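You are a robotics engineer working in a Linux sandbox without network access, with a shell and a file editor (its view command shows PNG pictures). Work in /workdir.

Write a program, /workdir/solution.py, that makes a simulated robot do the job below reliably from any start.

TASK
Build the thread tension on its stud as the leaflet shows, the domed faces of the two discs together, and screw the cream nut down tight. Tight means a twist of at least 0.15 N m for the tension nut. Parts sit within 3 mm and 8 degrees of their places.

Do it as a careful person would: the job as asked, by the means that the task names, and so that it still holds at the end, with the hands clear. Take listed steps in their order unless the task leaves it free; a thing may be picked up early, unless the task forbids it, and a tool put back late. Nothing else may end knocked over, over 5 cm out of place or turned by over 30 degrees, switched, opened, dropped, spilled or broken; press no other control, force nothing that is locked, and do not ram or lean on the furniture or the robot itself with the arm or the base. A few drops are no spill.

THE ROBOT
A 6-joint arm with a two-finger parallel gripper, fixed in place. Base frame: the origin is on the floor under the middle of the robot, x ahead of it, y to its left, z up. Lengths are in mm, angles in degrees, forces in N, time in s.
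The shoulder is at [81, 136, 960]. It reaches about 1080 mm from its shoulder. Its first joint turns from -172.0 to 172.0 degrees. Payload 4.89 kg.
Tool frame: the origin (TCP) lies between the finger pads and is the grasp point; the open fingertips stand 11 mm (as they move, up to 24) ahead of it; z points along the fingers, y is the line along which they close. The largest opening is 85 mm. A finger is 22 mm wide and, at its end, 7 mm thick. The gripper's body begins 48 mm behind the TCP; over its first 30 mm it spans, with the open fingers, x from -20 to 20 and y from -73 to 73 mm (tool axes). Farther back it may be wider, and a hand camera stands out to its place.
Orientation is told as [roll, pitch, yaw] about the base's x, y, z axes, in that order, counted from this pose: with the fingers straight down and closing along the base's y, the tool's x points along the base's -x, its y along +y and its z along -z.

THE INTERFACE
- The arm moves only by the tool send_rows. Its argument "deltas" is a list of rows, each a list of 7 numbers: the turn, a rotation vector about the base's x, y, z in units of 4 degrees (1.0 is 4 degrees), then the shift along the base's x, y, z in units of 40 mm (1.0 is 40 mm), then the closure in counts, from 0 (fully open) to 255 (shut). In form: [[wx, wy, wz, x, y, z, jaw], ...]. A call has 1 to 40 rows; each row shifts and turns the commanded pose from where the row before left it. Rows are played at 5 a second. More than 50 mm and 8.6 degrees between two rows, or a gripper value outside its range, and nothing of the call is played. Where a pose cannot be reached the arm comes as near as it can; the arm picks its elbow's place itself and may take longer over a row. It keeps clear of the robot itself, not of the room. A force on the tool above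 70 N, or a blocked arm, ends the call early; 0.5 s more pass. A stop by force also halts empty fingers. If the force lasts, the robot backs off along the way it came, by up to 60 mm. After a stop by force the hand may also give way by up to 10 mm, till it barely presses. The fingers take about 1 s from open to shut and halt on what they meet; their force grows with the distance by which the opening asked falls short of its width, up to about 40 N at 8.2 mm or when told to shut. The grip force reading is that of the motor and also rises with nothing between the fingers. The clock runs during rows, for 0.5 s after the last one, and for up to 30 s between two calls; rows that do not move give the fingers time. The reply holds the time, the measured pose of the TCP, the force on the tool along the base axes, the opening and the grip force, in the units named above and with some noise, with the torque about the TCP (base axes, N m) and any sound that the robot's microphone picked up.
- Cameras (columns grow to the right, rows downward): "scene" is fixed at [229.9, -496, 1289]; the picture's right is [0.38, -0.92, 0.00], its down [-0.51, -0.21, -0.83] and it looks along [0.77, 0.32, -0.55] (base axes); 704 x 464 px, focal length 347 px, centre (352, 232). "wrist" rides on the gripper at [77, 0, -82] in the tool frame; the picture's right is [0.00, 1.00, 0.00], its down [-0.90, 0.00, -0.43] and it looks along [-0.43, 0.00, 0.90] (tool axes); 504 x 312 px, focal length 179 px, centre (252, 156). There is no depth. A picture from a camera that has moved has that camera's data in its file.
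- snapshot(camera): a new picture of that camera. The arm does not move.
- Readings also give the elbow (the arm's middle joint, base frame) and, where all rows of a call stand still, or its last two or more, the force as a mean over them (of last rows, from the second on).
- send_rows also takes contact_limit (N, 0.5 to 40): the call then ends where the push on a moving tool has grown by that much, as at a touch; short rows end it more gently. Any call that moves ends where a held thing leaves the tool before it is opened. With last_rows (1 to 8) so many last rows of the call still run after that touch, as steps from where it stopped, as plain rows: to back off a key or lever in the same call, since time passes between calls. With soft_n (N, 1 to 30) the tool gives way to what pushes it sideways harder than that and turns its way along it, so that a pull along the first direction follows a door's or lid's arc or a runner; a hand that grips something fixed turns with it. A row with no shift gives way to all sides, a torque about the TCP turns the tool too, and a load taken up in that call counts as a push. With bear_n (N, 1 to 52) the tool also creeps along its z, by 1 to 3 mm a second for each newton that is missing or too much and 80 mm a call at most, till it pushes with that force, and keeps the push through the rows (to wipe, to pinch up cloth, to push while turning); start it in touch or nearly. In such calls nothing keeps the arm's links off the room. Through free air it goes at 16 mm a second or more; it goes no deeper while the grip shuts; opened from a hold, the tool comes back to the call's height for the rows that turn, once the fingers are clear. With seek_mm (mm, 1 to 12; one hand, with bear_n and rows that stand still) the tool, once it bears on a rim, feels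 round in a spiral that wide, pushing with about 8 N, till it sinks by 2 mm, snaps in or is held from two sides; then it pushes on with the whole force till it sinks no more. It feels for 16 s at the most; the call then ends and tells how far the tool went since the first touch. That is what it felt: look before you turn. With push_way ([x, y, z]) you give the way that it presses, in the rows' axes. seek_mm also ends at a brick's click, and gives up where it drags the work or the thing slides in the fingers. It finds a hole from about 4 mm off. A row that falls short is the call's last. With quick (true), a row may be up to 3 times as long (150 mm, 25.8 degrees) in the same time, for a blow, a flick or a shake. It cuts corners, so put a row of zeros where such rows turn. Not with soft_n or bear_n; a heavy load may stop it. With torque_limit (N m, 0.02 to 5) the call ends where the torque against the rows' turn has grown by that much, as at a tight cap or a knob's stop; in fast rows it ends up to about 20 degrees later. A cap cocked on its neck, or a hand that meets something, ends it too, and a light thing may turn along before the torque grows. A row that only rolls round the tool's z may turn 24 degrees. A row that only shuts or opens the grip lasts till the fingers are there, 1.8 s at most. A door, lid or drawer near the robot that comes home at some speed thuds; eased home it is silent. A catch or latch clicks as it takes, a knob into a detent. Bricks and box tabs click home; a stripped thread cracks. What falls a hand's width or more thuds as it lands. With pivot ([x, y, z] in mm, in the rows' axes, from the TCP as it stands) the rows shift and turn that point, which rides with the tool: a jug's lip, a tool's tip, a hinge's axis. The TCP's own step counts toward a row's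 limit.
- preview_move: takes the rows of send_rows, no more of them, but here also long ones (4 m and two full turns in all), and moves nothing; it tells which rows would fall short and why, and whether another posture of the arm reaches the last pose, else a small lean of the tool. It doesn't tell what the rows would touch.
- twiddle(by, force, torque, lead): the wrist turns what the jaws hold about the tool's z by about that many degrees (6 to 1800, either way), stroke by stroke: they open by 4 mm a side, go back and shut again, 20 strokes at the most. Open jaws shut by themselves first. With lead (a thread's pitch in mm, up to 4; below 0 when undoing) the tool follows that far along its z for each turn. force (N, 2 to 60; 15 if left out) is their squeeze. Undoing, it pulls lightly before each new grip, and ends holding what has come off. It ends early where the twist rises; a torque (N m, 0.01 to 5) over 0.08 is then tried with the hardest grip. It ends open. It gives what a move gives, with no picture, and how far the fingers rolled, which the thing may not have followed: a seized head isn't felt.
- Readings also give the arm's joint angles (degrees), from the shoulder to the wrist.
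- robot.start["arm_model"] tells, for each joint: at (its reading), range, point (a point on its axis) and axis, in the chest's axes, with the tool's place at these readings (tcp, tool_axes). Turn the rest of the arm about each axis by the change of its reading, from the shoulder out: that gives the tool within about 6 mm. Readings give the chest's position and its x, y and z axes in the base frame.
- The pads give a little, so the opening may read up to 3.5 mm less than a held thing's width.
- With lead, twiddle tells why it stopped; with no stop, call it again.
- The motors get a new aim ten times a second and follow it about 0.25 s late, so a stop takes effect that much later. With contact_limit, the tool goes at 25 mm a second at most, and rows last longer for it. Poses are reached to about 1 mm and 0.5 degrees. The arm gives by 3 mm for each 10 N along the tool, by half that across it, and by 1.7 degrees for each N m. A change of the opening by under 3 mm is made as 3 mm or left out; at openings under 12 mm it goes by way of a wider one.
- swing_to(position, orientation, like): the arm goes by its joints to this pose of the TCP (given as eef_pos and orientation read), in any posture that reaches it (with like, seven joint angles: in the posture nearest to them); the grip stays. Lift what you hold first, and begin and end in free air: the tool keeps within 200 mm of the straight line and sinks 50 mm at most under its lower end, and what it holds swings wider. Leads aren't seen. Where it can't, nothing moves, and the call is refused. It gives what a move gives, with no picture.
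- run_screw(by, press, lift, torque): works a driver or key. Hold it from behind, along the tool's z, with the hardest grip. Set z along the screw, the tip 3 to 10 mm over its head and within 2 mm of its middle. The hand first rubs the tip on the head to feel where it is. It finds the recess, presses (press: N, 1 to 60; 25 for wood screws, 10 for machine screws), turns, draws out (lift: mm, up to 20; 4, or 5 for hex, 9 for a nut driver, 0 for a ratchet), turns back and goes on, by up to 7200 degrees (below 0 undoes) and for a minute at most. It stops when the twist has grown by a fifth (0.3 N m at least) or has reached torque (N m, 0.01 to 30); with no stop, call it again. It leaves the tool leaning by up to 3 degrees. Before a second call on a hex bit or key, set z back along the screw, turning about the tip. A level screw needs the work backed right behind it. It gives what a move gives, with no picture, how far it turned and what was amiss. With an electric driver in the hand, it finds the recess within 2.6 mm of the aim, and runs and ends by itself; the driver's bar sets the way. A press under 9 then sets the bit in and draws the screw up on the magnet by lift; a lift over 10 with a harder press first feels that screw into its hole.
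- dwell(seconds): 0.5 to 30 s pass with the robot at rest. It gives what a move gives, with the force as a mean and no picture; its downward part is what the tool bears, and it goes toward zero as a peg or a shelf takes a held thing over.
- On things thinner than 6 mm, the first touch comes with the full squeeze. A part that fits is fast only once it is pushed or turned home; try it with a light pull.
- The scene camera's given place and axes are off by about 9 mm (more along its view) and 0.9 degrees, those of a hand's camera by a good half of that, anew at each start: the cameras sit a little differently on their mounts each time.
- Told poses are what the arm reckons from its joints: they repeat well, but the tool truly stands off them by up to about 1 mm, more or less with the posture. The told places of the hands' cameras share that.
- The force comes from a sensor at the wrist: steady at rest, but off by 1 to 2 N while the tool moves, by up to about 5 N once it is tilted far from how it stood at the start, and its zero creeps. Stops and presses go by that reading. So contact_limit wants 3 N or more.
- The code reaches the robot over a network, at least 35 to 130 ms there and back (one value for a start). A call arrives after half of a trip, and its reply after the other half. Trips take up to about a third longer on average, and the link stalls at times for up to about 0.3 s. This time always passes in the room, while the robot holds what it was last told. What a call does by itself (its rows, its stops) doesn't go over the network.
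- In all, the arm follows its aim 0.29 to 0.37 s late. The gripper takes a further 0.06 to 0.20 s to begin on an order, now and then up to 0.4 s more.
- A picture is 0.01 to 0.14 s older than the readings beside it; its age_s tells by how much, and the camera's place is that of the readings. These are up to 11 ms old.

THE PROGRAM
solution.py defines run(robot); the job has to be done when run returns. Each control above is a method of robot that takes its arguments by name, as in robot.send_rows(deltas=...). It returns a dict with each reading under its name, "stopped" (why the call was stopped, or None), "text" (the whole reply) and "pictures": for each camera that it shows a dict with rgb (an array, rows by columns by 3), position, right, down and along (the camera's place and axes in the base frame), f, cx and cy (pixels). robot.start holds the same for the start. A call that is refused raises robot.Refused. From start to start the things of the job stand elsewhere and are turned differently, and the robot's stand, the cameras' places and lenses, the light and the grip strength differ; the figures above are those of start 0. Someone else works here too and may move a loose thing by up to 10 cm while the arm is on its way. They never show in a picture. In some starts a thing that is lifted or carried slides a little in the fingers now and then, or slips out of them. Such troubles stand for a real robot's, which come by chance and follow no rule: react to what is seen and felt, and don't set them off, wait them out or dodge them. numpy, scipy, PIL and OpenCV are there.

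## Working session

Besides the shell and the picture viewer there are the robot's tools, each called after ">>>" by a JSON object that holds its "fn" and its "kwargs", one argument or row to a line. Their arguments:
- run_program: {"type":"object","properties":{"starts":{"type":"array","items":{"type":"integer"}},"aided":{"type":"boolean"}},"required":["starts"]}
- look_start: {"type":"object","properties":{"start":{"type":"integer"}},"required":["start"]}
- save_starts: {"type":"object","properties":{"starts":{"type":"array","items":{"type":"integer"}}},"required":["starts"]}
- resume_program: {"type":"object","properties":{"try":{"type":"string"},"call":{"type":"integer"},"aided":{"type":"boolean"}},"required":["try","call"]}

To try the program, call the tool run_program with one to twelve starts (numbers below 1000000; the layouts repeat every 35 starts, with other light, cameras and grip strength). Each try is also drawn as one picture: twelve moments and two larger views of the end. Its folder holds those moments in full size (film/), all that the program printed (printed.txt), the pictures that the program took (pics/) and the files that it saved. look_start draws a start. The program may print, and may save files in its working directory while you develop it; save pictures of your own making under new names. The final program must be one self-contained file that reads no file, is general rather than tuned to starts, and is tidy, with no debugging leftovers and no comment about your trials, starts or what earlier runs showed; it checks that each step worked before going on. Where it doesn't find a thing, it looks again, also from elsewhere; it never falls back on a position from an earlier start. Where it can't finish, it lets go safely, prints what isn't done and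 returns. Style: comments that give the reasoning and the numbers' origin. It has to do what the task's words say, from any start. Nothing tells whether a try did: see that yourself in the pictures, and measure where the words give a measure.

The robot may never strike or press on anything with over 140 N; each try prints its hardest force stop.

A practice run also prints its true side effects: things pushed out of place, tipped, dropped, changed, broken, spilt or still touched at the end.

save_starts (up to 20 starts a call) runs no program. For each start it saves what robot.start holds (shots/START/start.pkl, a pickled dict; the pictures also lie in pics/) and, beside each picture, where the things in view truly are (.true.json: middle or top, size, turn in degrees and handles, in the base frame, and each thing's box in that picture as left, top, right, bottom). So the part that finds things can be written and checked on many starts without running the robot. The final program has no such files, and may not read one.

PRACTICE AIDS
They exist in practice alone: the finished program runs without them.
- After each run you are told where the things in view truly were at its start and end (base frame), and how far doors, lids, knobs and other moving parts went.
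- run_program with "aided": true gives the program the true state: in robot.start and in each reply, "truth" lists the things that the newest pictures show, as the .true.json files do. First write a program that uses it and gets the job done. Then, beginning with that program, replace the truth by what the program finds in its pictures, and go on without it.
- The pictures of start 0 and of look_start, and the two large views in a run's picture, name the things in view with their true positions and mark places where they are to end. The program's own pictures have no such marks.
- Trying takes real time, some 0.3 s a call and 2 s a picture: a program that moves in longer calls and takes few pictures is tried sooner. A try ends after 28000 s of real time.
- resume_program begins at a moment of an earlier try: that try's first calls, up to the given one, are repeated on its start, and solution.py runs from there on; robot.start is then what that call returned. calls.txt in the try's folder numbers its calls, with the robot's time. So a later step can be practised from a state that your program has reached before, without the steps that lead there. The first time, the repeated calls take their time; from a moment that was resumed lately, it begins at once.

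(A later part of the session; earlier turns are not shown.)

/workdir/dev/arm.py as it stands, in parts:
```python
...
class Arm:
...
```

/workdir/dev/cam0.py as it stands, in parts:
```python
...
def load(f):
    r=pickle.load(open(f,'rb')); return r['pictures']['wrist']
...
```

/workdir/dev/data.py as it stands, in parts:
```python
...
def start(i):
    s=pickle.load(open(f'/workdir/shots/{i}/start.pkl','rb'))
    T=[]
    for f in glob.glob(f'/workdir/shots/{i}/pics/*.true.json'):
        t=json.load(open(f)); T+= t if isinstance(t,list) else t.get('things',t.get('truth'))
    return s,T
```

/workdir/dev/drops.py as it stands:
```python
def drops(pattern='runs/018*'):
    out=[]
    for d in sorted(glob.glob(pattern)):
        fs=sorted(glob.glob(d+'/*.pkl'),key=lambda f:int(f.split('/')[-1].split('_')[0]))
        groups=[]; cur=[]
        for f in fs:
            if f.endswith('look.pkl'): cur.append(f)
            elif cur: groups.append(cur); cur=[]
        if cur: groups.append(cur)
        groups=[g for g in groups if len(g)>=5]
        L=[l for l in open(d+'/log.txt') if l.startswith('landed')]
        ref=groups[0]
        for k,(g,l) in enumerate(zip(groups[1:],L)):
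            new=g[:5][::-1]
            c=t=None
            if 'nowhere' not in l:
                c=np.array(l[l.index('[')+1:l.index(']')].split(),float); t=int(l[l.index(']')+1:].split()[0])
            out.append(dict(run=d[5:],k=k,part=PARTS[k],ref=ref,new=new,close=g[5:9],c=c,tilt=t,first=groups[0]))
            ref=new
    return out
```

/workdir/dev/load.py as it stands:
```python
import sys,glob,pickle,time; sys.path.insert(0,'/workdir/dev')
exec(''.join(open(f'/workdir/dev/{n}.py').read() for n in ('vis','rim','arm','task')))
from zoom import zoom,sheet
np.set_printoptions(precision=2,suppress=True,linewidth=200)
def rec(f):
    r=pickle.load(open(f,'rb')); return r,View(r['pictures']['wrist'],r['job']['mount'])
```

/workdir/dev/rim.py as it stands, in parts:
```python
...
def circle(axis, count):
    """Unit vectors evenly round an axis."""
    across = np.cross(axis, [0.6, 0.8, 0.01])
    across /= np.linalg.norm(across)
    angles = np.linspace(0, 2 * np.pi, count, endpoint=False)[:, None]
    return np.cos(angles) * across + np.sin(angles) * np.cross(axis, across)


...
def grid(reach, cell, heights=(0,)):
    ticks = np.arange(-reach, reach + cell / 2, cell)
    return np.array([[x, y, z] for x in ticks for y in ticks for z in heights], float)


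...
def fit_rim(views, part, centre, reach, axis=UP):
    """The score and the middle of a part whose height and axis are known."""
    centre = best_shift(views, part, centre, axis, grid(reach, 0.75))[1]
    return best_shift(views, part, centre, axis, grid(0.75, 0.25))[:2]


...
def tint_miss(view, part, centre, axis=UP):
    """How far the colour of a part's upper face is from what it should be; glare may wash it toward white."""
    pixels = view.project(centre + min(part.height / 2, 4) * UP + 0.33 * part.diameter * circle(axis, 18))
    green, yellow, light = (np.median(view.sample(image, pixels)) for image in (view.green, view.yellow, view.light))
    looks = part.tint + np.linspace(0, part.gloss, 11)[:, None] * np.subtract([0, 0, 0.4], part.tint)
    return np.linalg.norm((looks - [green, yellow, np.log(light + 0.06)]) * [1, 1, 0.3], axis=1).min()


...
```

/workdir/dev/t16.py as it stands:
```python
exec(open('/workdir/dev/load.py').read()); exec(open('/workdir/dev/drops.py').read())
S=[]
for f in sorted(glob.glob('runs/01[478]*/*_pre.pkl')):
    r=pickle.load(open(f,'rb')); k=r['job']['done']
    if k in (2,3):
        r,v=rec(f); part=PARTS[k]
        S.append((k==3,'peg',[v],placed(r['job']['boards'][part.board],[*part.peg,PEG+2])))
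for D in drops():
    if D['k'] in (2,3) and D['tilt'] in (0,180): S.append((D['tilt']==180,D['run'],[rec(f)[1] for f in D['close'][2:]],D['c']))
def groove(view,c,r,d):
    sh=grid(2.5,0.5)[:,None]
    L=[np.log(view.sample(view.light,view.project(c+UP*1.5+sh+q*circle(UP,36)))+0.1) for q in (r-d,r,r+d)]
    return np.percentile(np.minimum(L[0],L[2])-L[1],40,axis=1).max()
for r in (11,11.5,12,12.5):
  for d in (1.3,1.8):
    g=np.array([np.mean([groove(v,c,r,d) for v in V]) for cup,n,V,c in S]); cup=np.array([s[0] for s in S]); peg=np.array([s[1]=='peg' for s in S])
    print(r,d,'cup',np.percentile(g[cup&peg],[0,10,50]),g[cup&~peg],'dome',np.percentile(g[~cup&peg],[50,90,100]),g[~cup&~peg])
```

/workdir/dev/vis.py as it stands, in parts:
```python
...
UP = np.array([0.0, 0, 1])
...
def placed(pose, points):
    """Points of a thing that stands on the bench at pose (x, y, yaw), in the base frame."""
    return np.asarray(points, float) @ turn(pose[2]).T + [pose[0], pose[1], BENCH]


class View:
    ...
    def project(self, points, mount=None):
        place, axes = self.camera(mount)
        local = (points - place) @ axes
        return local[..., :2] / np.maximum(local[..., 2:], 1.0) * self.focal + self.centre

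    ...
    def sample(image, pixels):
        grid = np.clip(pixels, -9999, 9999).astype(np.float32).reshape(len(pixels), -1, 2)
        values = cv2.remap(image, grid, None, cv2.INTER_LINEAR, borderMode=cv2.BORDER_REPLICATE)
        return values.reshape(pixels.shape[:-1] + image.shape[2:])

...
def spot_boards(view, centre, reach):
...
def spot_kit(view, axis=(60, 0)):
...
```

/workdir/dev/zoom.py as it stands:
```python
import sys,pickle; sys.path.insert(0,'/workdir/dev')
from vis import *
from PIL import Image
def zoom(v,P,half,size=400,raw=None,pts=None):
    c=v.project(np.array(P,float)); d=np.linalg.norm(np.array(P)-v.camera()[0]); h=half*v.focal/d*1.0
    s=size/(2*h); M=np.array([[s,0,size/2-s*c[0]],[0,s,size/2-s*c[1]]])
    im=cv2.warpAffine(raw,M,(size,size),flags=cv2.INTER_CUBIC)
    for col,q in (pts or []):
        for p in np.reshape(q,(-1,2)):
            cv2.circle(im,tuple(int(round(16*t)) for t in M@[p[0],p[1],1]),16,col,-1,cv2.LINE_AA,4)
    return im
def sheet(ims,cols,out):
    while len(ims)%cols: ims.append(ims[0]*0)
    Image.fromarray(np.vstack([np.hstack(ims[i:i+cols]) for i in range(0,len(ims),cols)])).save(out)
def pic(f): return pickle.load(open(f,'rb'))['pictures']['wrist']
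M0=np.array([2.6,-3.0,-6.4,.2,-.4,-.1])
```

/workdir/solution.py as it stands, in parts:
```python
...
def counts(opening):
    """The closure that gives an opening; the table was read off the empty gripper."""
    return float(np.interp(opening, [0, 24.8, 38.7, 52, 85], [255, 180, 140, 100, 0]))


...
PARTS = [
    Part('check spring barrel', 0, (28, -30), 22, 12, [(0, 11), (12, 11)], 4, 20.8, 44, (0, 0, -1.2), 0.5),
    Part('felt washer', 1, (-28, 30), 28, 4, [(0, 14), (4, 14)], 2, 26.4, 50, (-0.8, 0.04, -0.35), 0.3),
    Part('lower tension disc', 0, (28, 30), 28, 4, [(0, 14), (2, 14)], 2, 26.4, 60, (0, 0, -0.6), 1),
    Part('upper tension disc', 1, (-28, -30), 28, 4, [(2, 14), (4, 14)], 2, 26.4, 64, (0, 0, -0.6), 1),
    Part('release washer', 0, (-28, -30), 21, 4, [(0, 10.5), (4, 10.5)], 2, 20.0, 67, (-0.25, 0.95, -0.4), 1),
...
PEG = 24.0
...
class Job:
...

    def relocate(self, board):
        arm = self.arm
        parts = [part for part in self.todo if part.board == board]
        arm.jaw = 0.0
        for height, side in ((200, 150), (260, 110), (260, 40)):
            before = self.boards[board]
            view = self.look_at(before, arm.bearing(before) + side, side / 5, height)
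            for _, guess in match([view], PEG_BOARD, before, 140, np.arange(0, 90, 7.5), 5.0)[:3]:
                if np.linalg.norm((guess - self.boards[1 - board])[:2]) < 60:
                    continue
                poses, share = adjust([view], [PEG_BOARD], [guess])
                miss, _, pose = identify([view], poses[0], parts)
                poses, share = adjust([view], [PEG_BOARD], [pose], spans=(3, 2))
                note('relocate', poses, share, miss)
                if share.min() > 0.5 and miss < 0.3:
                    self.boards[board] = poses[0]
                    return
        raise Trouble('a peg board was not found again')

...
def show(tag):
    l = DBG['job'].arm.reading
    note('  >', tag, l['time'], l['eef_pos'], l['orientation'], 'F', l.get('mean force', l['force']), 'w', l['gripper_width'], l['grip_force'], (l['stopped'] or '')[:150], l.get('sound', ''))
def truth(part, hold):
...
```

```bash
cd /workdir; cat >> dev/t16.py <<'E'
print()
cup=np.array([s[0] for s in S]); peg=np.array([s[1]=='peg' for s in S])
# add the survey's top view of the discs on their pegs (as far off as a close look)
for d in sorted(glob.glob('runs/01[78]*')):
    try: job=pickle.load(open(sorted(glob.glob(d+'/*_pre.pkl'))[0],'rb'))['job']
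    except IndexError: continue
    r,v=rec(d+'/06_look.pkl'); v.mount=job['mount']; part=PARTS[3]
    S.append((True,'far',[v],placed(job['boards'][1],[*part.peg,PEG+2])))
cup=np.array([s[0] for s in S]); kind=np.array([s[1] if s[1] in('peg','far') else 'drop' for s in S])
rs=np.arange(8.5,14.6,0.25); sh=grid(2.5,0.5)[:,None,None]
P=[[np.log(v.sample(v.light,v.project(c+UP*1.5+sh+rs[:,None,None]*circle(UP,36)))+0.1) for v in V] for _,_,V,c in S]
res=[]
ix=lambda r:int(round((r-8.5)/.25))
for r in (11.25,11.5,11.75):
 for a in (1.5,2,2.5):
  for b in (1.25,1.5,1.75):
   for q in (10,25,40):
    g=np.array([np.mean([np.percentile(np.minimum(L[:,ix(r-a)],L[:,ix(r+b)])-L[:,ix(r)],q,axis=1).max() for L in p]) for p in P])
    res.append((g[cup&(kind!='far')].min()-g[~cup].max(),r,a,b,q,g[cup&(kind=='peg')].min(),g[cup&(kind=='drop')],np.sort(g[kind=='far'])[:3],g[~cup&(kind=='peg')].max(),g[~cup&(kind=='drop')]))
for x in sorted(res,key=lambda x:-x[0])[:8]: print(*[np.round(y,2) for y in x])
E
python3 dev/t16.py | tail -8
```

```text
0.05 11.75 2.5 1.25 40 0.18 [0.13 0.16 0.3 ] [0.06 0.1  0.13] 0.01 [0.07 0.05 0.02 0.08]
0.05 11.5 1.5 1.25 40 0.09 [0.08 0.1  0.12] [0.04 0.05 0.06] 0.0 [0.02 0.03 0.01 0.01]
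0.05 11.75 2.5 1.5 40 0.18 [0.13 0.17 0.36] [0.07 0.11 0.13] 0.01 [0.08 0.07 0.02 0.08]
0.05 11.5 2 1.5 40 0.17 [0.11 0.13 0.2 ] [0.07 0.08 0.1 ] 0.01 [0.06 0.05 0.02 0.06]
0.05 11.5 2 1.75 40 0.2 [0.12 0.14 0.25] [0.07 0.09 0.14] 0.01 [0.07 0.06 0.03 0.05]
0.04 11.75 2 1.25 40 0.1 [0.11 0.14 0.25] [0.05 0.1  0.1 ] 0.02 [0.06 0.04 0.02 0.05]
0.04 11.5 2 1.25 40 0.09 [0.09 0.11 0.18] [0.06 0.06 0.06] 0.0 [0.06 0.05 0.01 0.03]
0.03 11.5 1.5 1.5 40 0.1 [0.08 0.12 0.16] [0.05 0.07 0.09] -0.0 [0.05 0.04 0.01 0.03]
```

```bash
cd /workdir; python3 - <<'E'
s=open('dev/t16.py').read()
s=s[:s.index("rs=np.arange")].replace("for r in (11,11.5,12,12.5):","for r in ():")
s+='''
rs=np.arange(8.5,16.1,0.25); sh=grid(2.5,0.5)[:,None,None]
P=[[np.log(v.sample(v.light,v.project(c+UP*1.5+sh+rs[:,None,None]*circle(UP,36)))+0.1) for v in V] for _,_,V,c in S]
ix=lambda r:int(round((r-8.5)/.25))
def G(r,q): return np.array([np.mean([np.percentile(np.minimum(L[:,ix(r-2)],L[:,ix(r+1.5)])-L[:,ix(r)],q,axis=1).max() for L in p]) for p in P])
for q in (25,40,50):
  for R in (13,13.5):
    g=G(11.5,q)-G(R,q)
    print(q,R,np.sort(g[cup&(kind=='peg')])[:2],g[cup&(kind=='drop')],np.sort(g[kind=='far'])[:3],'dome',np.sort(g[~cup&(kind=='peg')])[-2:],g[~cup&(kind=='drop')])
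'''
open('dev/t16.py','w').write(s)
E
python3 dev/t16.py
```

```text
25 13 [0.02 0.07] [0.09 0.13 0.24] [0.12 0.13 0.13] dome [0.   0.02] [-0.04 -0.05 -0.05 -0.09]
25 13.5 [-0.02  0.05] [0.09 0.11 0.19] [0.09 0.14 0.14] dome [-0.01 -0.01] [ 0.   -0.02 -0.07 -0.07]
40 13 [0.24 0.24] [0.15 0.16 0.19] [0.13 0.14 0.17] dome [0.   0.01] [-0.03 -0.09  0.   -0.07]
40 13.5 [0.2  0.23] [0.13 0.14 0.15] [0.12 0.13 0.13] dome [-0.    0.01] [ 0.04 -0.03 -0.01 -0.02]
50 13 [0.18 0.28] [0.18 0.18 0.24] [0.09 0.16 0.18] dome [0.02 0.05] [ 0.   -0.05  0.04 -0.05]
50 13.5 [0.27 0.27] [0.16 0.17 0.18] [0.09 0.15 0.16] dome [0.02 0.04] [0.07 0.02 0.04 0.03]
```

```bash
cd /workdir; cat >> dev/rim.py <<'E'


def hollow(view, centre):
    """Whether a disc shows its hollow face, to a camera about above it.

    That face has a dark groove 11.5 mm from the middle, inside a bright lip; the domed face darkens only at its
    edge. The first measure exceeds the second by 0.13 or more on a hollow face, and by 0.01 at most on a dome.
    """
    middles = centre + 1.5 * UP + grid(2.5, 0.5)[:, None]

    def groove(radius):
        inner, middle, outer = (np.log(view.sample(view.light, view.project(middles + r * circle(UP, 36))) + 0.1)
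                                for r in (radius - 2, radius, radius + 1.5))
        return np.percentile(np.minimum(inner, outer) - middle, 40, axis=1).max()

    HOL.append(groove(11.5) - groove(13))
    return groove(11.5) - groove(13) > 0.07
E
cat > dev/t17.py <<'E'
exec(open('/workdir/dev/load.py').read()); HOL=[]
Z=[37,45,49,53,57,67,77,91]
E={}
for f in sorted(glob.glob('runs/01[467]*/*_after.pkl')):
    r,v=rec(f); k=r['job']['done']
    T=[t for t in r['truth'] if t['name'] in PARTS[k].name and np.linalg.norm(t['centre']-placed(r['job']['housing'],[0,0,Z[k]]))<4]
    if not T: print('not there',f); continue
    row=[]
    for j in (k,min(k+1,7)):
        c0=placed(r['job']['housing'],[0,0,Z[j]])
        sc,c=fit_rim([v],PARTS[j],c0,2.25); hollow(v,c0)
        row+=[sc,tint_miss(v,PARTS[j],c0),HOL[-1],np.linalg.norm(c-c0)]
    E.setdefault(k,[]).append(row)
for k,e in E.items():
    e=np.array(e); print(PARTS[k].name[:12].ljust(12),len(e),'rim',np.percentile(e[:,0],[0,50]),'tint',np.percentile(e[:,1],[50,100]),'hol',np.percentile(e[:,2],[0,100]),'d',e[:,3].max().round(1),'| next: rim',np.percentile(e[:,4],[50,100]),'tint',np.percentile(e[:,5],[0,50]))
E
python3 dev/t17.py
```

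```text
not there runs/017_start17/10_after.pkl
check spring 26 rim [0.8  0.97] tint [0.04 0.13] hol [-0.06  0.02] d 1.1 | next: rim [0.49 0.64] tint [0.55 0.58]
felt washer  27 rim [0.83 0.92] tint [0.12 0.17] hol [-0.03  0.12] d 1.5 | next: rim [0.91 0.98] tint [0.57 0.64]
lower tensio 27 rim [0.61 0.79] tint [0.03 0.06] hol [-0.08  0.16] d 1.5 | next: rim [0.73 0.88] tint [0.02 0.03]
upper tensio 27 rim [0.55 0.74] tint [0.05 0.08] hol [0.07 0.39] d 2.1 | next: rim [0.82 0.91] tint [0.02 0.07]
release wash 22 rim [0.9  0.96] tint [0.09 0.14] hol [0.34 0.87] d 2.2 | next: rim [0.98 1.  ] tint [0.07 0.55]
cone spring  22 rim [0.68 0.83] tint [0.02 0.07] hol [-0.11  0.57] d 3.2 | next: rim [0.82 0.97] tint [0.31 0.36]
stop washer  22 rim [0.61 0.75] tint [0.03 0.09] hol [-0.04  0.1 ] d 3.3 | next: rim [0.52 0.63] tint [0.2  0.28]
tension nut  21 rim [0.61 0.74] tint [0.02 0.04] hol [-0.03  0.02] d 2.4 | next: rim [0.74 0.83] tint [0.   0.02]
```

```bash
cd /workdir; cat > dev/t18.py <<'E'
exec(open('/workdir/dev/load.py').read())
d='runs/014_start32'
R=[rec(f) for f in sorted(glob.glob(d+'/0[1-6]*.pkl'))]
views=[v for r,v in R[1:]]
print(open(d+'/log.txt').readline())
for ax in ((60,0),tuple(Arm(type('R',(),{'start':pickle.load(open('shots/32/start.pkl','rb'))})).pillar)):
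    print(ax,spot_kit(R[0][1],ax), spot_boards(R[0][1],ax,1100)[:5])
sheet([np.array(r['pictures']['wrist']['rgb']) for r,v in R[:2]],2,'dev/m1.png')
E
python3 dev/t18.py; grep -h -A1 twiddle runs/014_start{2,4,5}/log.txt | cut -c1-330; python3 - <<'E'
import pickle,glob
f=sorted(glob.glob('/workdir/runs/014_start2/*end.pkl'))[0]
print(pickle.load(open(f,'rb'))['arm'].keys())
E
```

```text
survey [ 323.72 -810.81  265.39  310.49 -473.39  275.65  388.   -629.91   90.03] [0.86 0.86 0.88 0.85 0.83 0.55 0.   0.96 0.78 0.47 0.88 0.79 0.61 0.93 0.9 ] [ 3.58  0.05 -1.45  0.07 -0.29  0.17]

(60, 0) (np.float32(1.4140832), array([ 325., -810.,    0.]), array([ 310. , -475. ,    7.5])) [(np.float32(0.7596554), array([ 310. , -475. ,    7.5])), (np.float32(0.73933554), array([ 325., -810.,    0.])), (np.float32(0.2612745), array([ 480. , -265. ,   67.5])), (np.float32(0.20399822), array([  445., -1100.,    45.])), (np.float32(0.19275433), array([  450., -1010.,    45.]))]
(np.float64(60.0), np.float64(0.0)) (np.float32(1.4140832), array([ 325., -810.,    0.]), array([ 310. , -475. ,    7.5])) [(np.float32(0.7596554), array([ 310. , -475. ,    7.5])), (np.float32(0.73933554), array([ 325., -810.,    0.])), (np.float32(0.2612745), array([ 480. , -265. ,   67.5])), (np.float32(0.20399822), array([  445., -1100.,    45.])), (np.float32(0.19275433), array([  450., -1010.,    45.]))]
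  > twiddle 361.2 [387.7, 720.1, 840.9] [-1.0, 0.3, 56.1] F [-0.2, 0.08, 0.42] w 35.9 0.0  
720.0
  > twiddle 415.1 [388.1, 720.7, 838.7] [-0.8, -0.6, 56.2] F [1.32, -0.01, -0.07] w 35.9 0.1  
720.0
  > twiddle 465.3 [387.8, 720.0, 837.9] [-0.4, -0.1, 43.9] F [0.77, -0.18, 0.85] w 35.9 0.0 the twist at the wrist rose to the torque asked for 
531.0
--
  > twiddle 380.5 [669.9, -537.9, 840.8] [0.3, -0.4, -51.4] F [0.07, 0.15, -0.13] w 37.2 0.0  
720.0
  > twiddle 433.9 [670.5, -538.2, 839.0] [-0.5, -0.2, -51.5] F [0.02, -0.06, -0.07] w 37.2 0.0  
720.0
  > twiddle 485.2 [670.2, -538.1, 837.9] [-0.3, -0.6, -11.1] F [-0.48, 0.26, 0.36] w 37.2 0.1 the twist at the wrist rose to the torque asked for 
558.0
dict_keys(['stopped', 'text', 'time', 'eef_pos', 'orientation', 'force', 'moment', 'gripper_width', 'grip_force', 'joint angles', 'elbow', "joints allow a turn about the tool's z of", 'chest position', 'chest axes'])
```

View /workdir/dev/m1.png

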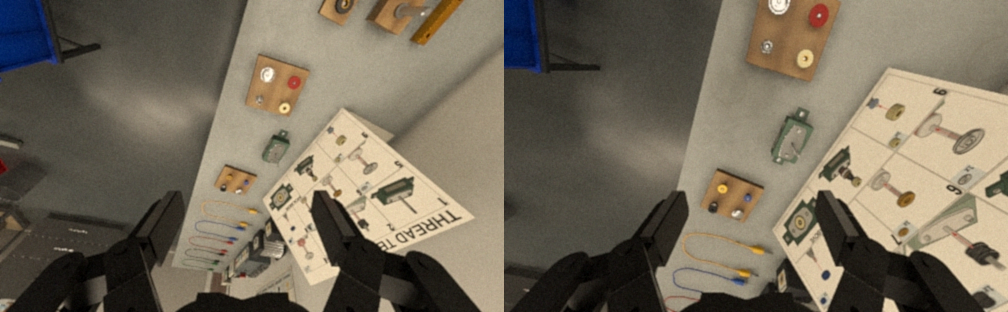

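```bash
cd /workdir; mkdir -p dev/old; cp dev/{vis,rim,arm,task,debug}.py dev/old/
cat > dev/head.py <<'E'
"""Builds the thread tension: eight parts go from their pegs onto the stud, and the nut is screwed down.

The hand camera finds the two peg boards and the housing, and is calibrated on their outlines. Each part is then
taken from its peg and felt onto the stud. A part that falls is looked for, turned right way up and taken again.

Lengths are in mm and angles in degrees. A level is a height above the bench. A pose is (x, y, yaw) on the bench.
"""
from collections import namedtuple
from functools import cached_property

import cv2
import numpy as np
from scipy import ndimage
from scipy.optimize import least_squares
from scipy.spatial.transform import Rotation

# ---------------------------------------------------------------- the kit, as measured

BENCH = 740.0    # Height of the bench top.
PEG = 24.0       # Level at which a part rests on its peg.
SHOULDER = 70.0  # Level where the stud's shank ends and its thinner thread begins; a part can catch there.
TIP = 86.0       # Level of the stud's tip.
PITCH = 1.0      # Of the thread.
UP = np.array([0.0, 0, 1])

# board, peg: which board a part waits on, and where on it.
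# profile:    its outline, as (height above its middle, radius), when it is right way up.
# width:      the opening that the jaws read when they hold it; the pads give by about a millimetre.
# seat:       the level of its underside on the stud: the plate at 31 plus the parts below it.
# tint:       log(green / red), log(green / blue) and log(brightness) of its face, the bench being about (0, 0, 0).
# gloss:      how far glare can wash that tint toward white.
Part = namedtuple('Part', 'name board peg diameter height profile width seat tint gloss')
PARTS = BARREL, FELT, LOWER_DISC, UPPER_DISC, RELEASE, SPRING, STOP, NUT = (  # In the leaflet's order.
    Part('check spring barrel', 0, (28, -30), 22, 12, ((-6, 11), (6, 11)), 20.8, 31, (0, 0, -1.2), 0.5),
    Part('felt washer', 1, (-28, 30), 28, 4, ((-2, 14), (2, 14)), 26.4, 43, (-0.8, 0.04, -0.35), 0.3),
    Part('disc with its dome up', 0, (28, 30), 28, 4, ((-2, 13.6), (0, 13.6)), 26.4, 47, (0, 0, -0.6), 1),
    Part('disc with its dome down', 1, (-28, -30), 28, 4, ((0, 14), (2, 14)), 26.4, 51, (0, 0, -0.6), 1),
    Part('release washer', 0, (-28, -30), 21, 4, ((-2, 10.5), (2, 10.5)), 20.0, 55, (-0.25, 0.95, -0.4), 1),
    Part('cone spring', 1, (28, -30), 20, 16, ((-8, 9.7), (0, 8), (8, 4.6)), 18.4, 59, (-0.04, 0, -0.5), 1),
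    Part('stop washer', 0, (-28, 30), 18, 4, ((-2, 9), (2, 9)), 17.3, 75, (0.2, -0.47, -0.6), 0.3),
    Part('tension nut', 1, (28, 30), 25, 12, ((-6, 12.3), (6, 12.3)), 24.3, 79, (-0.05, 0.25, -0.1), 0.8),
)
DISCS = LOWER_DISC, UPPER_DISC
ONE_WAY_UP = LOWER_DISC, UPPER_DISC, SPRING  # The other parts are alike on both faces.


class Mishap(Exception):
    """A step went wrong and can be tried again."""


class Trouble(Exception):
    """The job cannot be finished."""


# ---------------------------------------------------------------- geometry

def turn(degrees):
    """The rotation about the vertical."""
    c, s = np.cos(np.radians(degrees)), np.sin(np.radians(degrees))
    return np.array([[c, -s, 0], [s, c, 0], [0, 0, 1.0]])


def wrapped(degrees, period=360):
    return (degrees + period / 2) % period - period / 2


def heading(vector):
    return np.degrees(np.arctan2(vector[1], vector[0]))


def apart(a, b):
    """The distance between two points as seen from above."""
    return np.hypot(a[0] - b[0], a[1] - b[1])


def ramp(value, low, high):
    return np.clip((value - low) / (high - low), 0, 1)


def placed(pose, points):
    """Points of a thing that stands on the bench, in the base frame."""
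    return np.asarray(points, float) @ turn(pose[2]).T + [pose[0], pose[1], BENCH]


def grid(reach, cell, heights=(0,)):
    """Points in a square round the origin."""
    ticks = np.arange(-reach, reach + cell / 2, cell)
    return np.stack(np.meshgrid(ticks, ticks, heights), -1).reshape(-1, 3).astype(float)


def circle(axis, count):
    """Unit vectors evenly round an axis."""
    across = np.cross(axis, [0.6, 0.8, 0.01])
    across /= np.linalg.norm(across)
    angles = np.linspace(0, 2 * np.pi, count, endpoint=False)[:, None]
    return np.cos(angles) * across + np.sin(angles) * np.cross(axis, across)


def cone(axis, degrees, count):
    """Unit vectors evenly round an axis, at an angle from it."""
    return list(np.cos(np.radians(degrees)) * axis + np.sin(np.radians(degrees)) * circle(axis, count))


def rims(part, centre, axis=UP):
    """Points on the circles that bound a part; its axis points to the face that belongs on top."""
    return np.vstack([centre + up * axis + radius * circle(axis, 36) for up, radius in part.profile])
E
cat > dev/vis.py <<'E'


# ---------------------------------------------------------------- pictures

class View:
    """A picture, evened out for the camera's colour cast and brightness, with the place it was taken from.

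    mount is how the camera sits off its told place: a shift and a rotation vector in its own axes.
    """

    def __init__(self, picture, mount=(0,) * 6):
        self.place = np.array(picture['position'], float)
        self.axes = np.column_stack([picture['right'], picture['down'], picture['along']])
        self.focal = picture['f']
        self.centre = np.array([picture['cx'], picture['cy']]) - 0.5  # Counted from the first pixel's middle.
        self.mount = np.array(mount, float)
        rgb = np.asarray(picture['rgb'], np.float32)
        light = rgb.mean(2)
        # The brighter half of any picture here is mostly bench, wall and paper, which are grey.
        pale = (light > np.percentile(light, 45)) & (rgb.max(2) < 250)
        cast = np.median(rgb[pale] / light[pale, None], axis=0)
        self.rgb = rgb / cast.astype(np.float32) / float(np.median(light[pale]))
        self.light = self.rgb.mean(2)
        # Logarithms make contrast and colour independent of shade; the offsets keep the grain of black down.
        self.tone = np.log(self.rgb + 0.1)
        r, g, b = np.moveaxis(np.log(cv2.GaussianBlur(self.rgb, (0, 0), 0.7) + 0.06), 2, 0)
        self.warm, self.green, self.yellow = r - b, g - r, g - b

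    def camera(self, mount=None):
        mount = self.mount if mount is None else mount
        return (self.place + self.axes @ mount[:3],
                self.axes @ Rotation.from_rotvec(np.radians(mount[3:])).as_matrix())

    def project(self, points, mount=None):
        place, axes = self.camera(mount)
        local = (points - place) @ axes
        return local[..., :2] / np.maximum(local[..., 2:], 1.0) * self.focal + self.centre

    def shows(self, pixels):
        rows, cols = self.light.shape
        return ((pixels >= 1) & (pixels <= [cols - 2, rows - 2])).all(-1)

    @staticmethod
    def sample(image, pixels):
        table = np.clip(pixels, -9999, 9999).astype(np.float32).reshape(len(pixels), -1, 2)
        values = cv2.remap(image, table, None, cv2.INTER_LINEAR, borderMode=cv2.BORDER_REPLICATE)
        return values.reshape(pixels.shape[:-1] + image.shape[2:])

    @cached_property
    def wood(self):
        """1 on the boards' brown, whose hue lies between yellow (0) and red (1)."""
        hue = -self.green / np.maximum(self.warm, 0.05)
        return ramp(self.warm, 0.15, 0.32) * ramp(hue, 0.15, 0.28) * ramp(hue, 0.8, 0.6)

    @cached_property
    def paint(self):
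        """1 on the housing's dull green."""
        return ramp(np.minimum(self.green, 2 * self.yellow + 0.05), 0.02, 0.12)


# ---------------------------------------------------------------- finding the kit from afar

CELL = 5.0  # Of a plan view: about what two pixels cover from across the room.


def plan_view(view, image, level, centre, reach):
    """A picture redrawn as seen from above, true for what lies at the given level, with its cells' x and y."""
    ticks = np.arange(-reach, reach + 1, CELL)
    x, y = np.meshgrid(centre[0] + ticks, centre[1] + ticks)
    pixels = view.project(np.dstack([x, y, np.full_like(x, BENCH + level)]))
    return (view.sample(image, pixels) * view.shows(pixels)).astype(np.float32), x, y


def box_mean(plan, yaw, along, across):
    """For each cell, the mean of a plan view over a turned rectangle beside it."""
    ticks = np.arange(-100, 101, CELL)
    x, y = np.meshgrid(ticks, ticks)
    u, v, _ = np.moveaxis(np.dstack([x, y, 0 * x]) @ turn(yaw), 2, 0)
    inside = (u >= along[0]) & (u <= along[1]) & (abs(v) <= across)
    return cv2.filter2D(plan, -1, (inside / inside.sum()).astype(np.float32))


def peaks(score, yaws, x, y, spacing):
    """The (score, pose) of each summit of a score over yaw, y and x, best first."""
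    best = score.max(0)
    tops = (best == ndimage.maximum_filter(best, int(spacing / (x[0, 1] - x[0, 0])))) & (best > 0.1)
    found = [(best[r, c], np.array([x[r, c], y[r, c], yaws[score[:, r, c].argmax()]])) for r, c in np.argwhere(tops)]
    return sorted(found, key=lambda f: -f[0])


def spot_boards(view, centre, reach):
    """Squares of wood, 110 mm wide, that are filled out to each side and have no wood just beyond it."""
    wood, x, y = plan_view(view, view.wood, 9, centre, reach)
    yaws = np.arange(0, 90, 7.5)
    score = []
    for yaw in yaws:
        within = [box_mean(wood, yaw + side, (30, 55), 55) for side in (0, 90, 180, 270)]
        beyond = [box_mean(wood, yaw + side, (66, 80), 50) for side in (0, 90, 180, 270)]
        whole = box_mean(wood, yaw, (-55, 55), 55)
        score.append((whole + np.min(within, 0) - np.mean(beyond, 0) - np.max(beyond, 0)) / 2)
    return peaks(np.array(score), yaws, x, y, 120)


def spot_kit(view, pillar):
    """The likeliest pair of boards within the arm's reach, with green paint between them: (score, near, far).

    A plain view of the kit scores about 1.4; other wooden things stay well under 1.
    """
    boards = [b for b in spot_boards(view, pillar, 1100)[:8] if 350 < apart(b[1], pillar) < 1150]
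    best = (0, None, None)
    for i, (score_a, a) in enumerate(boards):
        for score_b, b in boards[:i]:
            if 140 < apart(a, b) < 520:
                paint = cv2.blur(plan_view(view, view.paint, 18, (a + b) / 2, 150)[0], (13, 13)).max()
                score = min(score_a, score_b) + (score_a + score_b) / 4 + min(paint, 0.3)
                if score > best[0]:
                    best = (score, *sorted([a, b], key=lambda pose: apart(pose, pillar)))
    return best


# ---------------------------------------------------------------- measuring the boards and the housing

def crosses(eye, points, box):
    """Whether the lines of sight through the points come within 2 mm of the box."""
    high = np.array(box) + 2.0
    low = high * [-1, -1, 0]
    way = points - eye + 1e-9
    near, far = (low - eye) / way, (high - eye) / way
    return np.minimum(near, far).max(1) < np.maximum(near, far).min(1)


class Shape(namedtuple('Shape', 'boxes top colour contrast channel halo')):
    """A thing made of boxes (half length, half width, height) round a common middle.

    top is the level of what lies on it. colour names the map of a View in which it exceeds the bench by contrast,
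    and channel the one of red, green and blue in which it is darkest. Its edge shows halo pixels too far out.
    """

    def outline(self, pose, eye):
        """Points, 5 mm apart, on the edges that are seen against the background, and a step along each edge."""
        eye = (eye - placed(pose, [0, 0, 0])) @ turn(pose[2])
        points, steps = [], []
        for box in self.boxes:
            high = np.array(box)
            low = high * [-1, -1, 0]
            faces = np.array([eye < low, eye > high])
            for axis, i, j in np.ndindex(3, 2, 2):
                a, b = (axis + 1) % 3, (axis + 2) % 3
                if faces[i, a] == faces[j, b]:  # An outline runs between a seen face and a hidden one.
                    continue
                along = np.arange(low[axis] + 2.5, high[axis] - 1.5, 5.0)
                edge = np.zeros((len(along), 3))
                edge[:, axis], edge[:, a], edge[:, b] = along, (low, high)[i][a], (low, high)[j][b]
                for other in self.boxes:
                    if other is not box:
                        edge = edge[~crosses(eye, edge, other)]
                # Signed so that the step crossed with the line of sight points out of the box.
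                step = np.eye(3)[axis] * (1 if (i == j) == faces[i, a] else -1)
                points.append(edge)
                steps.append(np.tile(step, (len(edge), 1)))
        return np.vstack(points), np.vstack(steps)

    def covers(self, pose, points):
        """Whether the main box stands under each point."""
        local = (points - placed(pose, [0, 0, 0])) @ turn(pose[2])
        return (abs(local[..., :2]) < self.boxes[0][:2]).all(-1)


PEG_BOARD = Shape([(56.0, 58.0, 12.0)], 14.0, 'warm', 0.12, 2, 0.25)
HOUSING = Shape([(40.0, 26.0, 27.0), (62.0, 12.0, 2.5)], 31.0, 'green', 0.035, 0, -0.1)  # Its body and its lugs.


def trace(view, shape, pose):
    """The outline's points, their pixels and their outward directions in the picture."""
    points, steps = shape.outline(pose, view.camera()[0])
    pixels = view.project(placed(pose, points))
    along = view.project(placed(pose, points + steps)) - pixels
    outward = np.column_stack([-along[:, 1], along[:, 0]])
    return points, pixels, outward / (np.linalg.norm(outward, axis=1, keepdims=True) + 1e-9)


def match(views, shape, guess, reach, yaws, cell):
    """Poses near a guess, best first, by how much of the outline has the shape's colour on its inside only."""
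    ticks = np.arange(-reach, reach + 1, cell)
    x, y = np.meshgrid(ticks, ticks)
    shifts = np.dstack([x, y, 0 * x]).reshape(-1, 1, 3)
    score = np.zeros((len(yaws), x.size))
    for view in views:
        colour = getattr(view, shape.colour)
        for k, yaw in enumerate(yaws):
            pose = [guess[0], guess[1], yaw]
            points, _, outward = trace(view, shape, pose)
            pixels = view.project(placed(pose, points) + shifts)
            gap = 4 * view.focal / np.linalg.norm(placed(pose, [0, 0, 0]) - view.place) * outward  # 4 mm.
            step = view.sample(colour, pixels - gap) - view.sample(colour, pixels + gap)
            score[k] += (np.clip(step / (2.5 * shape.contrast), -1, 1) * view.shows(pixels)).mean(1) / len(views)
    return [pose for _, pose in peaks(score.reshape(-1, *x.shape), yaws, x + guess[0], y + guess[1], 40)]


def find_edges(view, shape, pose, span):
    """Searches span pixels to either side of the outline for the real edge.

    Gives the points that have one, its pixels and outward directions, and the number of points tried.
    """
    points, pixels, outward = trace(view, shape, pose)
    ticks = np.arange(-span, span + 0.01, 0.25)
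    side = np.column_stack([-outward[:, 1], outward[:, 0]])
    lines = pixels[:, None] + ticks[:, None] * outward[:, None]

    def profile(image, offset):
        return np.mean([view.sample(image, lines + (offset * outward + k * side)[:, None]) for k in (-1, 0, 1)], 0)

    # Colour tells which edge is meant, brightness tells more sharply where it is. Black outside is a finger.
    channel, colour = view.rgb[..., shape.channel].copy(), getattr(view, shape.colour)
    rise = profile(channel, 0.75) - profile(channel, -0.75)
    fits = (profile(colour, -2.0) - profile(colour, 2.5) > shape.contrast) & (profile(view.light, 2.5) > 0.3)
    best = np.where(fits, rise, -1).argmax(1)
    rows, inner = np.arange(len(best)), np.clip(best, 2, len(ticks) - 3)
    before, peak, after = (rise[rows, inner + k] for k in (-2, 0, 2))
    bend = np.minimum(before - 2 * peak + after, -1e-6)
    at = ticks[inner] + np.clip(0.25 * (before - after) / bend, -0.5, 0.5)  # The top of a parabola.
    found = pixels + (at[:, None] - shape.halo) * outward
    good = fits[rows, best] & (best == inner) & (peak > 0.04) & (peak >= np.maximum(before, after))
    good &= view.shows(found - 3 * outward) & view.shows(found + 3 * outward)
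    return points[good], found[good], outward[good], len(points)


def adjust(views, shapes, poses, spans=(6, 4, 2.5, 2), calibrate=False):
    """Fits the shapes' poses to their edges in ever narrower searches; with calibrate, the views' mount too.

    Gives the poses and, for each shape, the share of its outline that lies within 0.8 pixels of an edge.
    """
    poses = np.array(poses, float)
    # Weak pulls keep the fit defined: the poses to where they were, the mount to within 10 mm and 1 degree.
    weight = np.r_[np.full(poses.size, 0.01), [0.1, 0.1, 0.1, 1, 1, 1] * calibrate]
    for span in spans:
        seen = [(view, k, *find_edges(view, shape, poses[k], span)) for view in views for k, shape in enumerate(shapes)]
        prior = np.r_[poses.ravel(), np.zeros(6 * calibrate)]

        def misses(x):
            mount = x[poses.size:] if calibrate else None
            return [((view.project(placed(x[3 * k:3 * k + 3], points), mount) - found) * outward).sum(1)
                    for view, k, points, found, outward, _ in seen]

        fit = least_squares(lambda x: np.concatenate(misses(x) + [(x - prior) * weight]),
                            np.r_[poses.ravel(), views[0].mount if calibrate else []],
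                            loss='cauchy', f_scale=span / 5, max_nfev=25).x
        poses = fit[:poses.size].reshape(-1, 3)
        if calibrate:
            for view in views:
                view.mount = fit[poses.size:]
    share = np.array([(abs(miss) < 0.8).sum() / entry[-1] for miss, entry in zip(misses(fit), seen)])
    return poses, share.reshape(len(views), len(shapes)).mean(0)


def spot_housing(views, middle):
    """The pose within 150 mm of a place at which the housing's outline fits best, if there is any."""
    fits = [adjust(views, [HOUSING], [guess], (6, 4, 2.5))
            for guess in match(views, HOUSING, middle, 150, np.arange(0, 180, 10.0), 5.0)[:4]]
    return max(fits, key=lambda fit: fit[1][0])[0][0] if fits else None
E
cat > dev/rim.py <<'E'


# ---------------------------------------------------------------- finding the round parts

Fit = namedtuple('Fit', 'score centre axis')


def silhouette(view, part, centre, axis):
    """Pixels evenly round a part's outline, with their outward directions."""
    hull = cv2.convexHull(view.project(rims(part, centre, axis)).astype(np.float32))[:, 0]
    hull = np.vstack([hull, hull[:1]])
    run = np.r_[0, np.cumsum(np.linalg.norm(np.diff(hull, axis=0), axis=1))]
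    marks = np.linspace(0, run[-1], 48, endpoint=False)
    pixels = np.column_stack([np.interp(marks, run, hull[:, k]) for k in (0, 1)])
    along = np.roll(pixels, -1, 0) - np.roll(pixels, 1, 0)
    outward = np.column_stack([along[:, 1], -along[:, 0]])
    return pixels, outward / (np.linalg.norm(outward, axis=1, keepdims=True) + 1e-9)


def rim_scores(view, part, centre, axis, shifts):
    """For each shift of the part, how much of its outline runs along an edge in the picture (0 to 1).

    Either side may be the brighter, as the metal parts mirror what is round them.
    """
    pixels, outward = silhouette(view, part, centre, axis)
    pixels = pixels + (view.project(centre + shifts) - view.project(centre))[:, None]

    def step(way):
        return np.linalg.norm(view.sample(view.tone, pixels + way) - view.sample(view.tone, pixels - way), axis=-1)

    return np.tanh(np.maximum(step(outward) - step(outward[:, ::-1] * [1, -1]), 0) / 0.3).mean(1)


def best_shift(views, part, centre, axis, shifts):
    score = np.mean([rim_scores(view, part, centre, axis, shifts) for view in views], 0)
    return Fit(score.max(), centre + shifts[score.argmax()], axis)


def best_fit(fits):
    return max(fits, key=lambda fit: fit.score)


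def fit_flat(views, part, guess, reach, axis=UP):
    """Fits a part that lies flat at the guess's height."""
    rough = best_shift(views, part, guess, axis, grid(reach, 0.75))
    return best_shift(views, part, rough.centre, axis, grid(0.75, 0.25))


def fit_tilted(views, part, guess, reach):
    """Fits a part that may lie any way up, on its side or propped against something."""
    axes = [UP, -UP] + [axis for tilt in range(22, 160, 22) for axis in cone(UP, tilt, 12)]
    shifts = grid(reach, 1.5, np.arange(-5, 11, 2.5))
    fits = sorted((best_shift(views, part, guess, axis, shifts) for axis in axes), key=lambda fit: -fit.score)[:6]
    for angle, cell in ((10, 1), (10, 1), (5, 0.5), (5, 0.5), (2.5, 0.5)):
        shifts = grid(cell, cell, (-cell, 0, cell))
        fits = [best_fit(best_shift(views, part, fit.centre, axis, shifts)
                         for axis in [fit.axis] + cone(fit.axis, angle, 6)) for fit in fits]
    return best_fit(fits)


def tint_miss(views, part, centre, axis=UP):
    """How far the colour at a place is from the part's: about 0.1 on the part, and 0.3 or more on other things."""
    ring = centre + min(part.height / 2, 4) * UP + 0.33 * part.diameter * circle(axis, 18)
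    looks = part.tint + np.linspace(0, part.gloss, 11)[:, None] * np.subtract([0, 0, 0.4], part.tint)
    misses = []
    for view in views:
        pixels = view.project(ring)
        if view.shows(pixels).all():
            green, yellow, light = (np.median(view.sample(m, pixels)) for m in (view.green, view.yellow, view.light))
            # Brightness counts for less than hue: it changes with shade.
            misses.append(np.linalg.norm((looks - [green, yellow, np.log(light + 0.06)]) * [1, 1, 0.3], axis=1).min())
    return np.median(misses) if misses else 1.0


def right_way_up(view, disc, centre):
    """Whether a disc shows the face that belongs on top, to a camera about above it.

    The hollow face has a dark groove 11.5 mm from its middle, inside a bright lip; the domed face darkens only at
    its edge. So the groove's depth less the edge's is about 0.2 for the one and about 0 for the other.
    """
    middles = centre + 1.5 * UP + grid(2.5, 0.5)[:, None]

    def groove(radius):
        inner, middle, outer = (np.log(view.sample(view.light, view.project(middles + r * circle(UP, 36))) + 0.1)
                                for r in (radius - 2, radius, radius + 1.5))
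        return np.percentile(np.minimum(inner, outer) - middle, 40, axis=1).max()

    return (groove(11.5) - groove(13) > 0.07) == (disc is UPPER_DISC)


def likeness(view, part, guess):
    """How much a place looks like the part lying flat (under 0.2 if it is bare), and the part's middle."""
    fit = fit_flat([view], part, guess, 4.5)
    return fit.score - tint_miss([view], part, fit.centre), fit.centre


def orient_board(views, pose, parts):
    """Turns a board's pose by the quarters that put the parts on their pegs: (mean miss of tint, pose)."""
    def miss(turned):
        return np.mean([tint_miss(views, part, placed(turned, [*part.peg, PEG + part.height / 2])) for part in parts])

    turned = min((pose + [0, 0, 90 * quarter] for quarter in range(4)), key=miss)
    return miss(turned), turned


def changes(old, new, known):
    """How much each pixel differs from an earlier picture from the same place (0 to 1), and whether it counts.

    known holds clouds of points whose change is no news.
    """
    sight = new.axes[:, 2]
    square = new.place + sight * (BENCH - new.place[2]) / sight[2] + grid(60, 120)
    warp = cv2.getPerspectiveTransform(*(view.project(square).astype(np.float32) for view in (old, new)))
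    # The root evens out the grain, and the cut at 1.2 the glare.
    before, after = (cv2.GaussianBlur(np.sqrt(np.minimum(view.rgb, 1.2)), (0, 0), 0.7) for view in (old, new))
    before = cv2.warpPerspective(before, warp, after.shape[1::-1], borderMode=cv2.BORDER_REPLICATE)
    window = np.ones((3, 3))  # The two may be a pixel out of register.
    beyond = np.maximum(after - cv2.dilate(before, window), cv2.erode(before, window) - after).max(2)
    # What is dark in both is the floor, or a finger in the way.
    counted = (np.maximum(before, after).max(2) > 0.55).astype(np.float32)
    for points in known:
        hull = cv2.convexHull(np.round(new.project(points)).astype(np.int32))
        cv2.fillConvexPoly(counted, hull, 0)
        cv2.polylines(counted, [hull], True, 0, 3)
    return np.dstack([ramp(beyond, 0.03, 0.15) * counted, counted])


def spot_changes(old_views, new_views, known, surface, size):
    """Points of a surface (a square grid), best first, where something of about this size has turned up."""
    sums = 0
    for old, new in zip(old_views, new_views):
        pixels = new.project(surface)
        sums = sums + new.sample(changes(old, new, known), pixels) * new.shows(pixels)[..., None]
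    cells = size / apart(surface[0, 0], surface[0, 1])
    changed, seen = np.moveaxis(cv2.GaussianBlur(sums, (0, 0), cells / 4), 2, 0)
    score = changed / (seen + 1)  # One picture alone counts for half.
    tops = (score == ndimage.maximum_filter(score, int(cells))) & (score > 0.08)
    return surface[tops][np.argsort(-score[tops])]
E
cat > dev/arm.py <<'E'


# ---------------------------------------------------------------- the arm

SHUT = 255.0          # Every grip is the full one: the parts are hard, and the pads hold them at two points only.
CARRY = BENCH + 133   # With the TCP this high, the fingertips pass 10 mm over the nut on the stud's tip.
CAMERA = np.array([77.0, 0, -82])  # In the tool's axes.
STILL = np.zeros(6)


def rotation(yaw, pitch, roll=0.0):
    """The tool's axes, as columns, for an orientation as the robot tells it.

    With a pitch above zero the hand leans toward the yaw's direction and the camera is on its upper side.
    """
    return Rotation.from_euler('xyz', [roll, pitch, yaw], degrees=True).as_matrix() @ np.diag([-1.0, 1, -1])


def turn_between(before, after):
    return np.degrees(Rotation.from_matrix(after @ before.T).as_rotvec())


def closure(opening):
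    """The counts that give an opening; the table was read off the empty gripper."""
    return float(np.interp(opening, [0, 24.8, 38.7, 52, 85], [255, 180, 140, 100, 0]))


def fingertips(opening):
    """How far the fingertips stand ahead of the TCP: they swing forward as they shut."""
    return np.interp(opening, [0, 25, 39, 85], [24, 23.7, 22.3, 11])


def lowest_corner(pitch, opening):
    """The fingertips' lowest point, in the tool's axes; a finger is 22 mm wide."""
    return np.array([-11 * np.sign(pitch), 0, fingertips(opening)])


def hand_boxes(opening):
    """Boxes (low corner, high corner) in the tool's axes round the fingers, knuckles, body, wrist and camera."""
    fingers, knuckles, body = opening / 2 + 8, opening / 2 + 25, 40 + 0.39 * opening
    return np.array([[(-11, -fingers, -15), (11, fingers, fingertips(opening))],
                     [(-14, -knuckles, -48), (14, knuckles, -15)],
                     [(-20, -body, -78), (20, body, -48)],
                     [(-40, -40, -200), (40, 40, -78)],
                     [(40, -25, -115), (100, 25, -72)]])


class Arm:
    def __init__(self, robot):
        self.robot = robot
        self.reading = robot.start
        self.model = robot.start['arm_model']
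        self.chest = np.array(robot.start['chest position'])
        self.pillar = (self.chest + self.model['point'][0])[:2]  # The first joint's axis.
        self.jaw = 0.0
        self.held_width = 0.0  # The opening at which a part is held, or 0.

    @property
    def place(self):
        return np.array(self.reading['eef_pos'], float)

    @property
    def axes(self):
        roll, pitch, yaw = self.reading['orientation']
        return rotation(yaw, pitch, roll)

    @property
    def pitch(self):
        return self.reading['orientation'][1]

    @property
    def yaw(self):
        """The yaw, counted on past 180 degrees as the wrist winds up."""
        joints = self.reading['joint angles']
        wound = joints[0] - joints[-1]
        return wound + wrapped(self.reading['orientation'][2] - wound)

    @property
    def width(self):
        return self.reading['gripper_width']

    def bearing(self, point):
        return heading(point[:2] - self.pillar)

    def yaws(self, point, start, step):
        """The yaws start + k * step that the wrist may be able to take at a point."""
        yaws = start % step + np.arange(-360, 360, step)
        return yaws[abs(yaws - self.bearing(point)) <= 180]

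    def send(self, rows, **limits):
        """Plays rows of (turn in degrees, shift in mm); false if one of the limits ended them."""
        deltas = [[*map(float, np.divide(row, [4, 4, 4, 40, 40, 40])), self.jaw] for row in rows]
        for first in range(0, len(deltas), 40):
            self.reading = self.robot.send_rows(deltas=deltas[first:first + 40], **limits)
            if self.width < self.held_width - 3.5:  # Rolling off a flat changes the opening by less.
                self.held_width = 0.0
                raise Mishap('it slipped out of the fingers')
            if self.reading['stopped']:
                if not limits:
                    raise Mishap(self.reading['stopped'])
                return False
        return True

    def move(self, place, yaw=None, pitch=None, step=40.0, rest=0, **limits):
        """Goes in a straight line. The yaw runs evenly, not the shortest way, which the wrist may not have."""
        shift = np.asarray(place, float) - self.place
        count = int(np.linalg.norm(shift) // step) + 1
        turns = np.zeros((count, 3))
        if yaw is not None:
            start, end = [self.yaw, self.pitch, self.reading['orientation'][0]], [yaw, pitch, 0]
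            count = max(count, int(np.linalg.norm(np.subtract(end, start)) // 8) + 1)  # A row may turn 8.6 degrees.
            axes = [rotation(*angles) for angles in np.linspace(start, end, count + 1)]
            turns = [turn_between(a, b) for a, b in zip(axes, axes[1:])]
        return self.send([np.r_[spin, shift / count] for spin in turns] + [STILL] * rest, **limits)

    def rise(self):
        if self.place[2] < CARRY - 3:
            self.move([*self.place[:2], CARRY], step=30)

    def travel(self, place, yaw, pitch, opening=None):
        """Goes up, across above the kit and down, and comes to rest; the opening changes on the way across."""
        self.rise()
        if opening is not None:
            self.jaw = closure(opening)
        if place[2] < CARRY:
            self.move([*place[:2], CARRY], yaw, pitch)
        self.move(place, yaw, pitch, rest=2)

    def settle(self, place):
        """Takes out what a move left over: the joints stick by about half a millimetre."""
        for _ in range(3):
            if apart(place, self.place) < 0.5 and abs(place[2] - self.place[2]) < 0.8:
                break
            self.move(place, rest=1)

    def shut(self):
        self.jaw = SHUT
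        self.send([STILL] * 4)

    def open(self):
        """Lets go, by 7 mm a side: more might meet what stands beside the fingers."""
        self.jaw, self.held_width = closure(self.width + 14), 0.0
        self.send([STILL] * 2)

    def reaches(self, place, yaw, pitch):
        """Whether the joints can give a pose with 4 degrees to spare, by damped least squares on the arm's model."""
        model, goal = self.model, rotation(yaw, pitch)
        angles = np.array(model['at'], float)
        angles[0] += self.bearing(place) - self.bearing(self.chest + model['tcp'])
        angles[-1] = angles[0] - yaw
        for _ in range(30):
            spin, shift, screws = np.eye(3), self.chest, []
            for axis, point, change in zip(model['axis'], model['point'], angles - model['at']):
                axis, point = spin @ axis, spin @ point + shift
                joint = Rotation.from_rotvec(np.radians(change) * axis).as_matrix()
                spin, shift = joint @ spin, joint @ (shift - point) + point
                screws.append((axis, point))
            tcp = spin @ model['tcp'] + shift
            miss = np.r_[place - tcp, 5 * turn_between(spin @ np.transpose(model['tool_axes']), goal)]  # 5 mm a degree.
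            if np.linalg.norm(miss) < 0.5:
                low, high = np.transpose(model['range'])
                spare = np.minimum(angles - low, high - angles)
                spare[3] -= 12  # A nearly straight elbow follows badly.
                return spare[high > low].min() > 4
            rates = np.array([np.r_[np.radians(np.cross(axis, tcp - point)), 5 * axis] for axis, point in screws]).T
            change = rates.T @ np.linalg.solve(rates @ rates.T + 0.05 * np.eye(6), miss)
            angles += change / max(1, abs(change).max() / 20)
        return False
E
cat > dev/task.py <<'E'


# ---------------------------------------------------------------- where things stand

class Kit:
    """The poses of the two boards and of the housing, whose y axis points to the back of the bench."""

    def __init__(self, boards, housing):
        self.boards, self.housing = list(boards), housing
        self.waiting = list(PARTS)  # The parts whose turn has not come.

    @property
    def front(self):
        return self.housing[2] - 90

    def on_peg(self, part):
        return placed(self.boards[part.board], [*part.peg, PEG + part.height / 2])

    def on_stud(self, part, level):
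        return placed(self.housing, [0, 0, level + part.height / 2])

    def things(self):
        return [(PEG_BOARD, pose) for pose in self.boards] + [(HOUSING, self.housing)]

    def ground(self, points):
        """The height of what is under each point: the bench, a board or the housing."""
        return BENCH + np.max([shape.top * shape.covers(pose, points) for shape, pose in self.things()], 0)

    def obstacles(self):
        """Balls (x, y, z, radius) that stand for everything that the hand has to keep clear of."""
        def balls(points, radius):
            return np.column_stack([points, np.full(len(points), radius)])

        tops = [placed(pose, grid(1, 1 / 8) * shape.boxes[0] + shape.boxes[0][2] * UP) for shape, pose in self.things()]
        stack = max((part.seat for part in PARTS if part not in self.waiting), default=0)
        # The leaflet's foot is 80 mm or more behind the stud, and it leans back by 0.6 mm for each mm of height.
        leaflet = [[x, 80 + 0.6 * z, z] for x in range(-300, 301, 20) for z in range(10, 220, 20)]
        return np.vstack(
            [balls(np.vstack(tops), 0), balls(placed(self.housing, leaflet), 0),
             balls(placed(self.housing, [[-52, 0, 2], [52, 0, 2]]), 5)]  # The bolts in the lugs.
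            + [balls(placed(self.housing, [[0, 0, z]]), 14 if z < stack - 8 else 4) for z in range(34, 86, 4)]
            + [balls(placed(self.boards[part.board], [[*part.peg, 19], [*part.peg, 30]]), 5) for part in PARTS]
            + [balls(rims(part, self.on_peg(part)), 1) for part in self.waiting])

    def free_spot(self):
        """The roomiest point between the boards and the housing; as they stand on the bench, so does that."""
        corners = np.vstack([placed(pose, grid(1, 2) * shape.boxes[0]) for shape, pose in self.things()])
        hull = cv2.convexHull(corners[:, :2].astype(np.float32))
        obstacles = self.obstacles()

        def room(point):
            beside = np.min(apart(obstacles.T, point) - obstacles[:, 3])
            # The hand needs less room toward the front, and 50 mm is all that a toppling part can use.
            return min(beside, 25 + cv2.pointPolygonTest(hull, point[:2].tolist(), True), 50)

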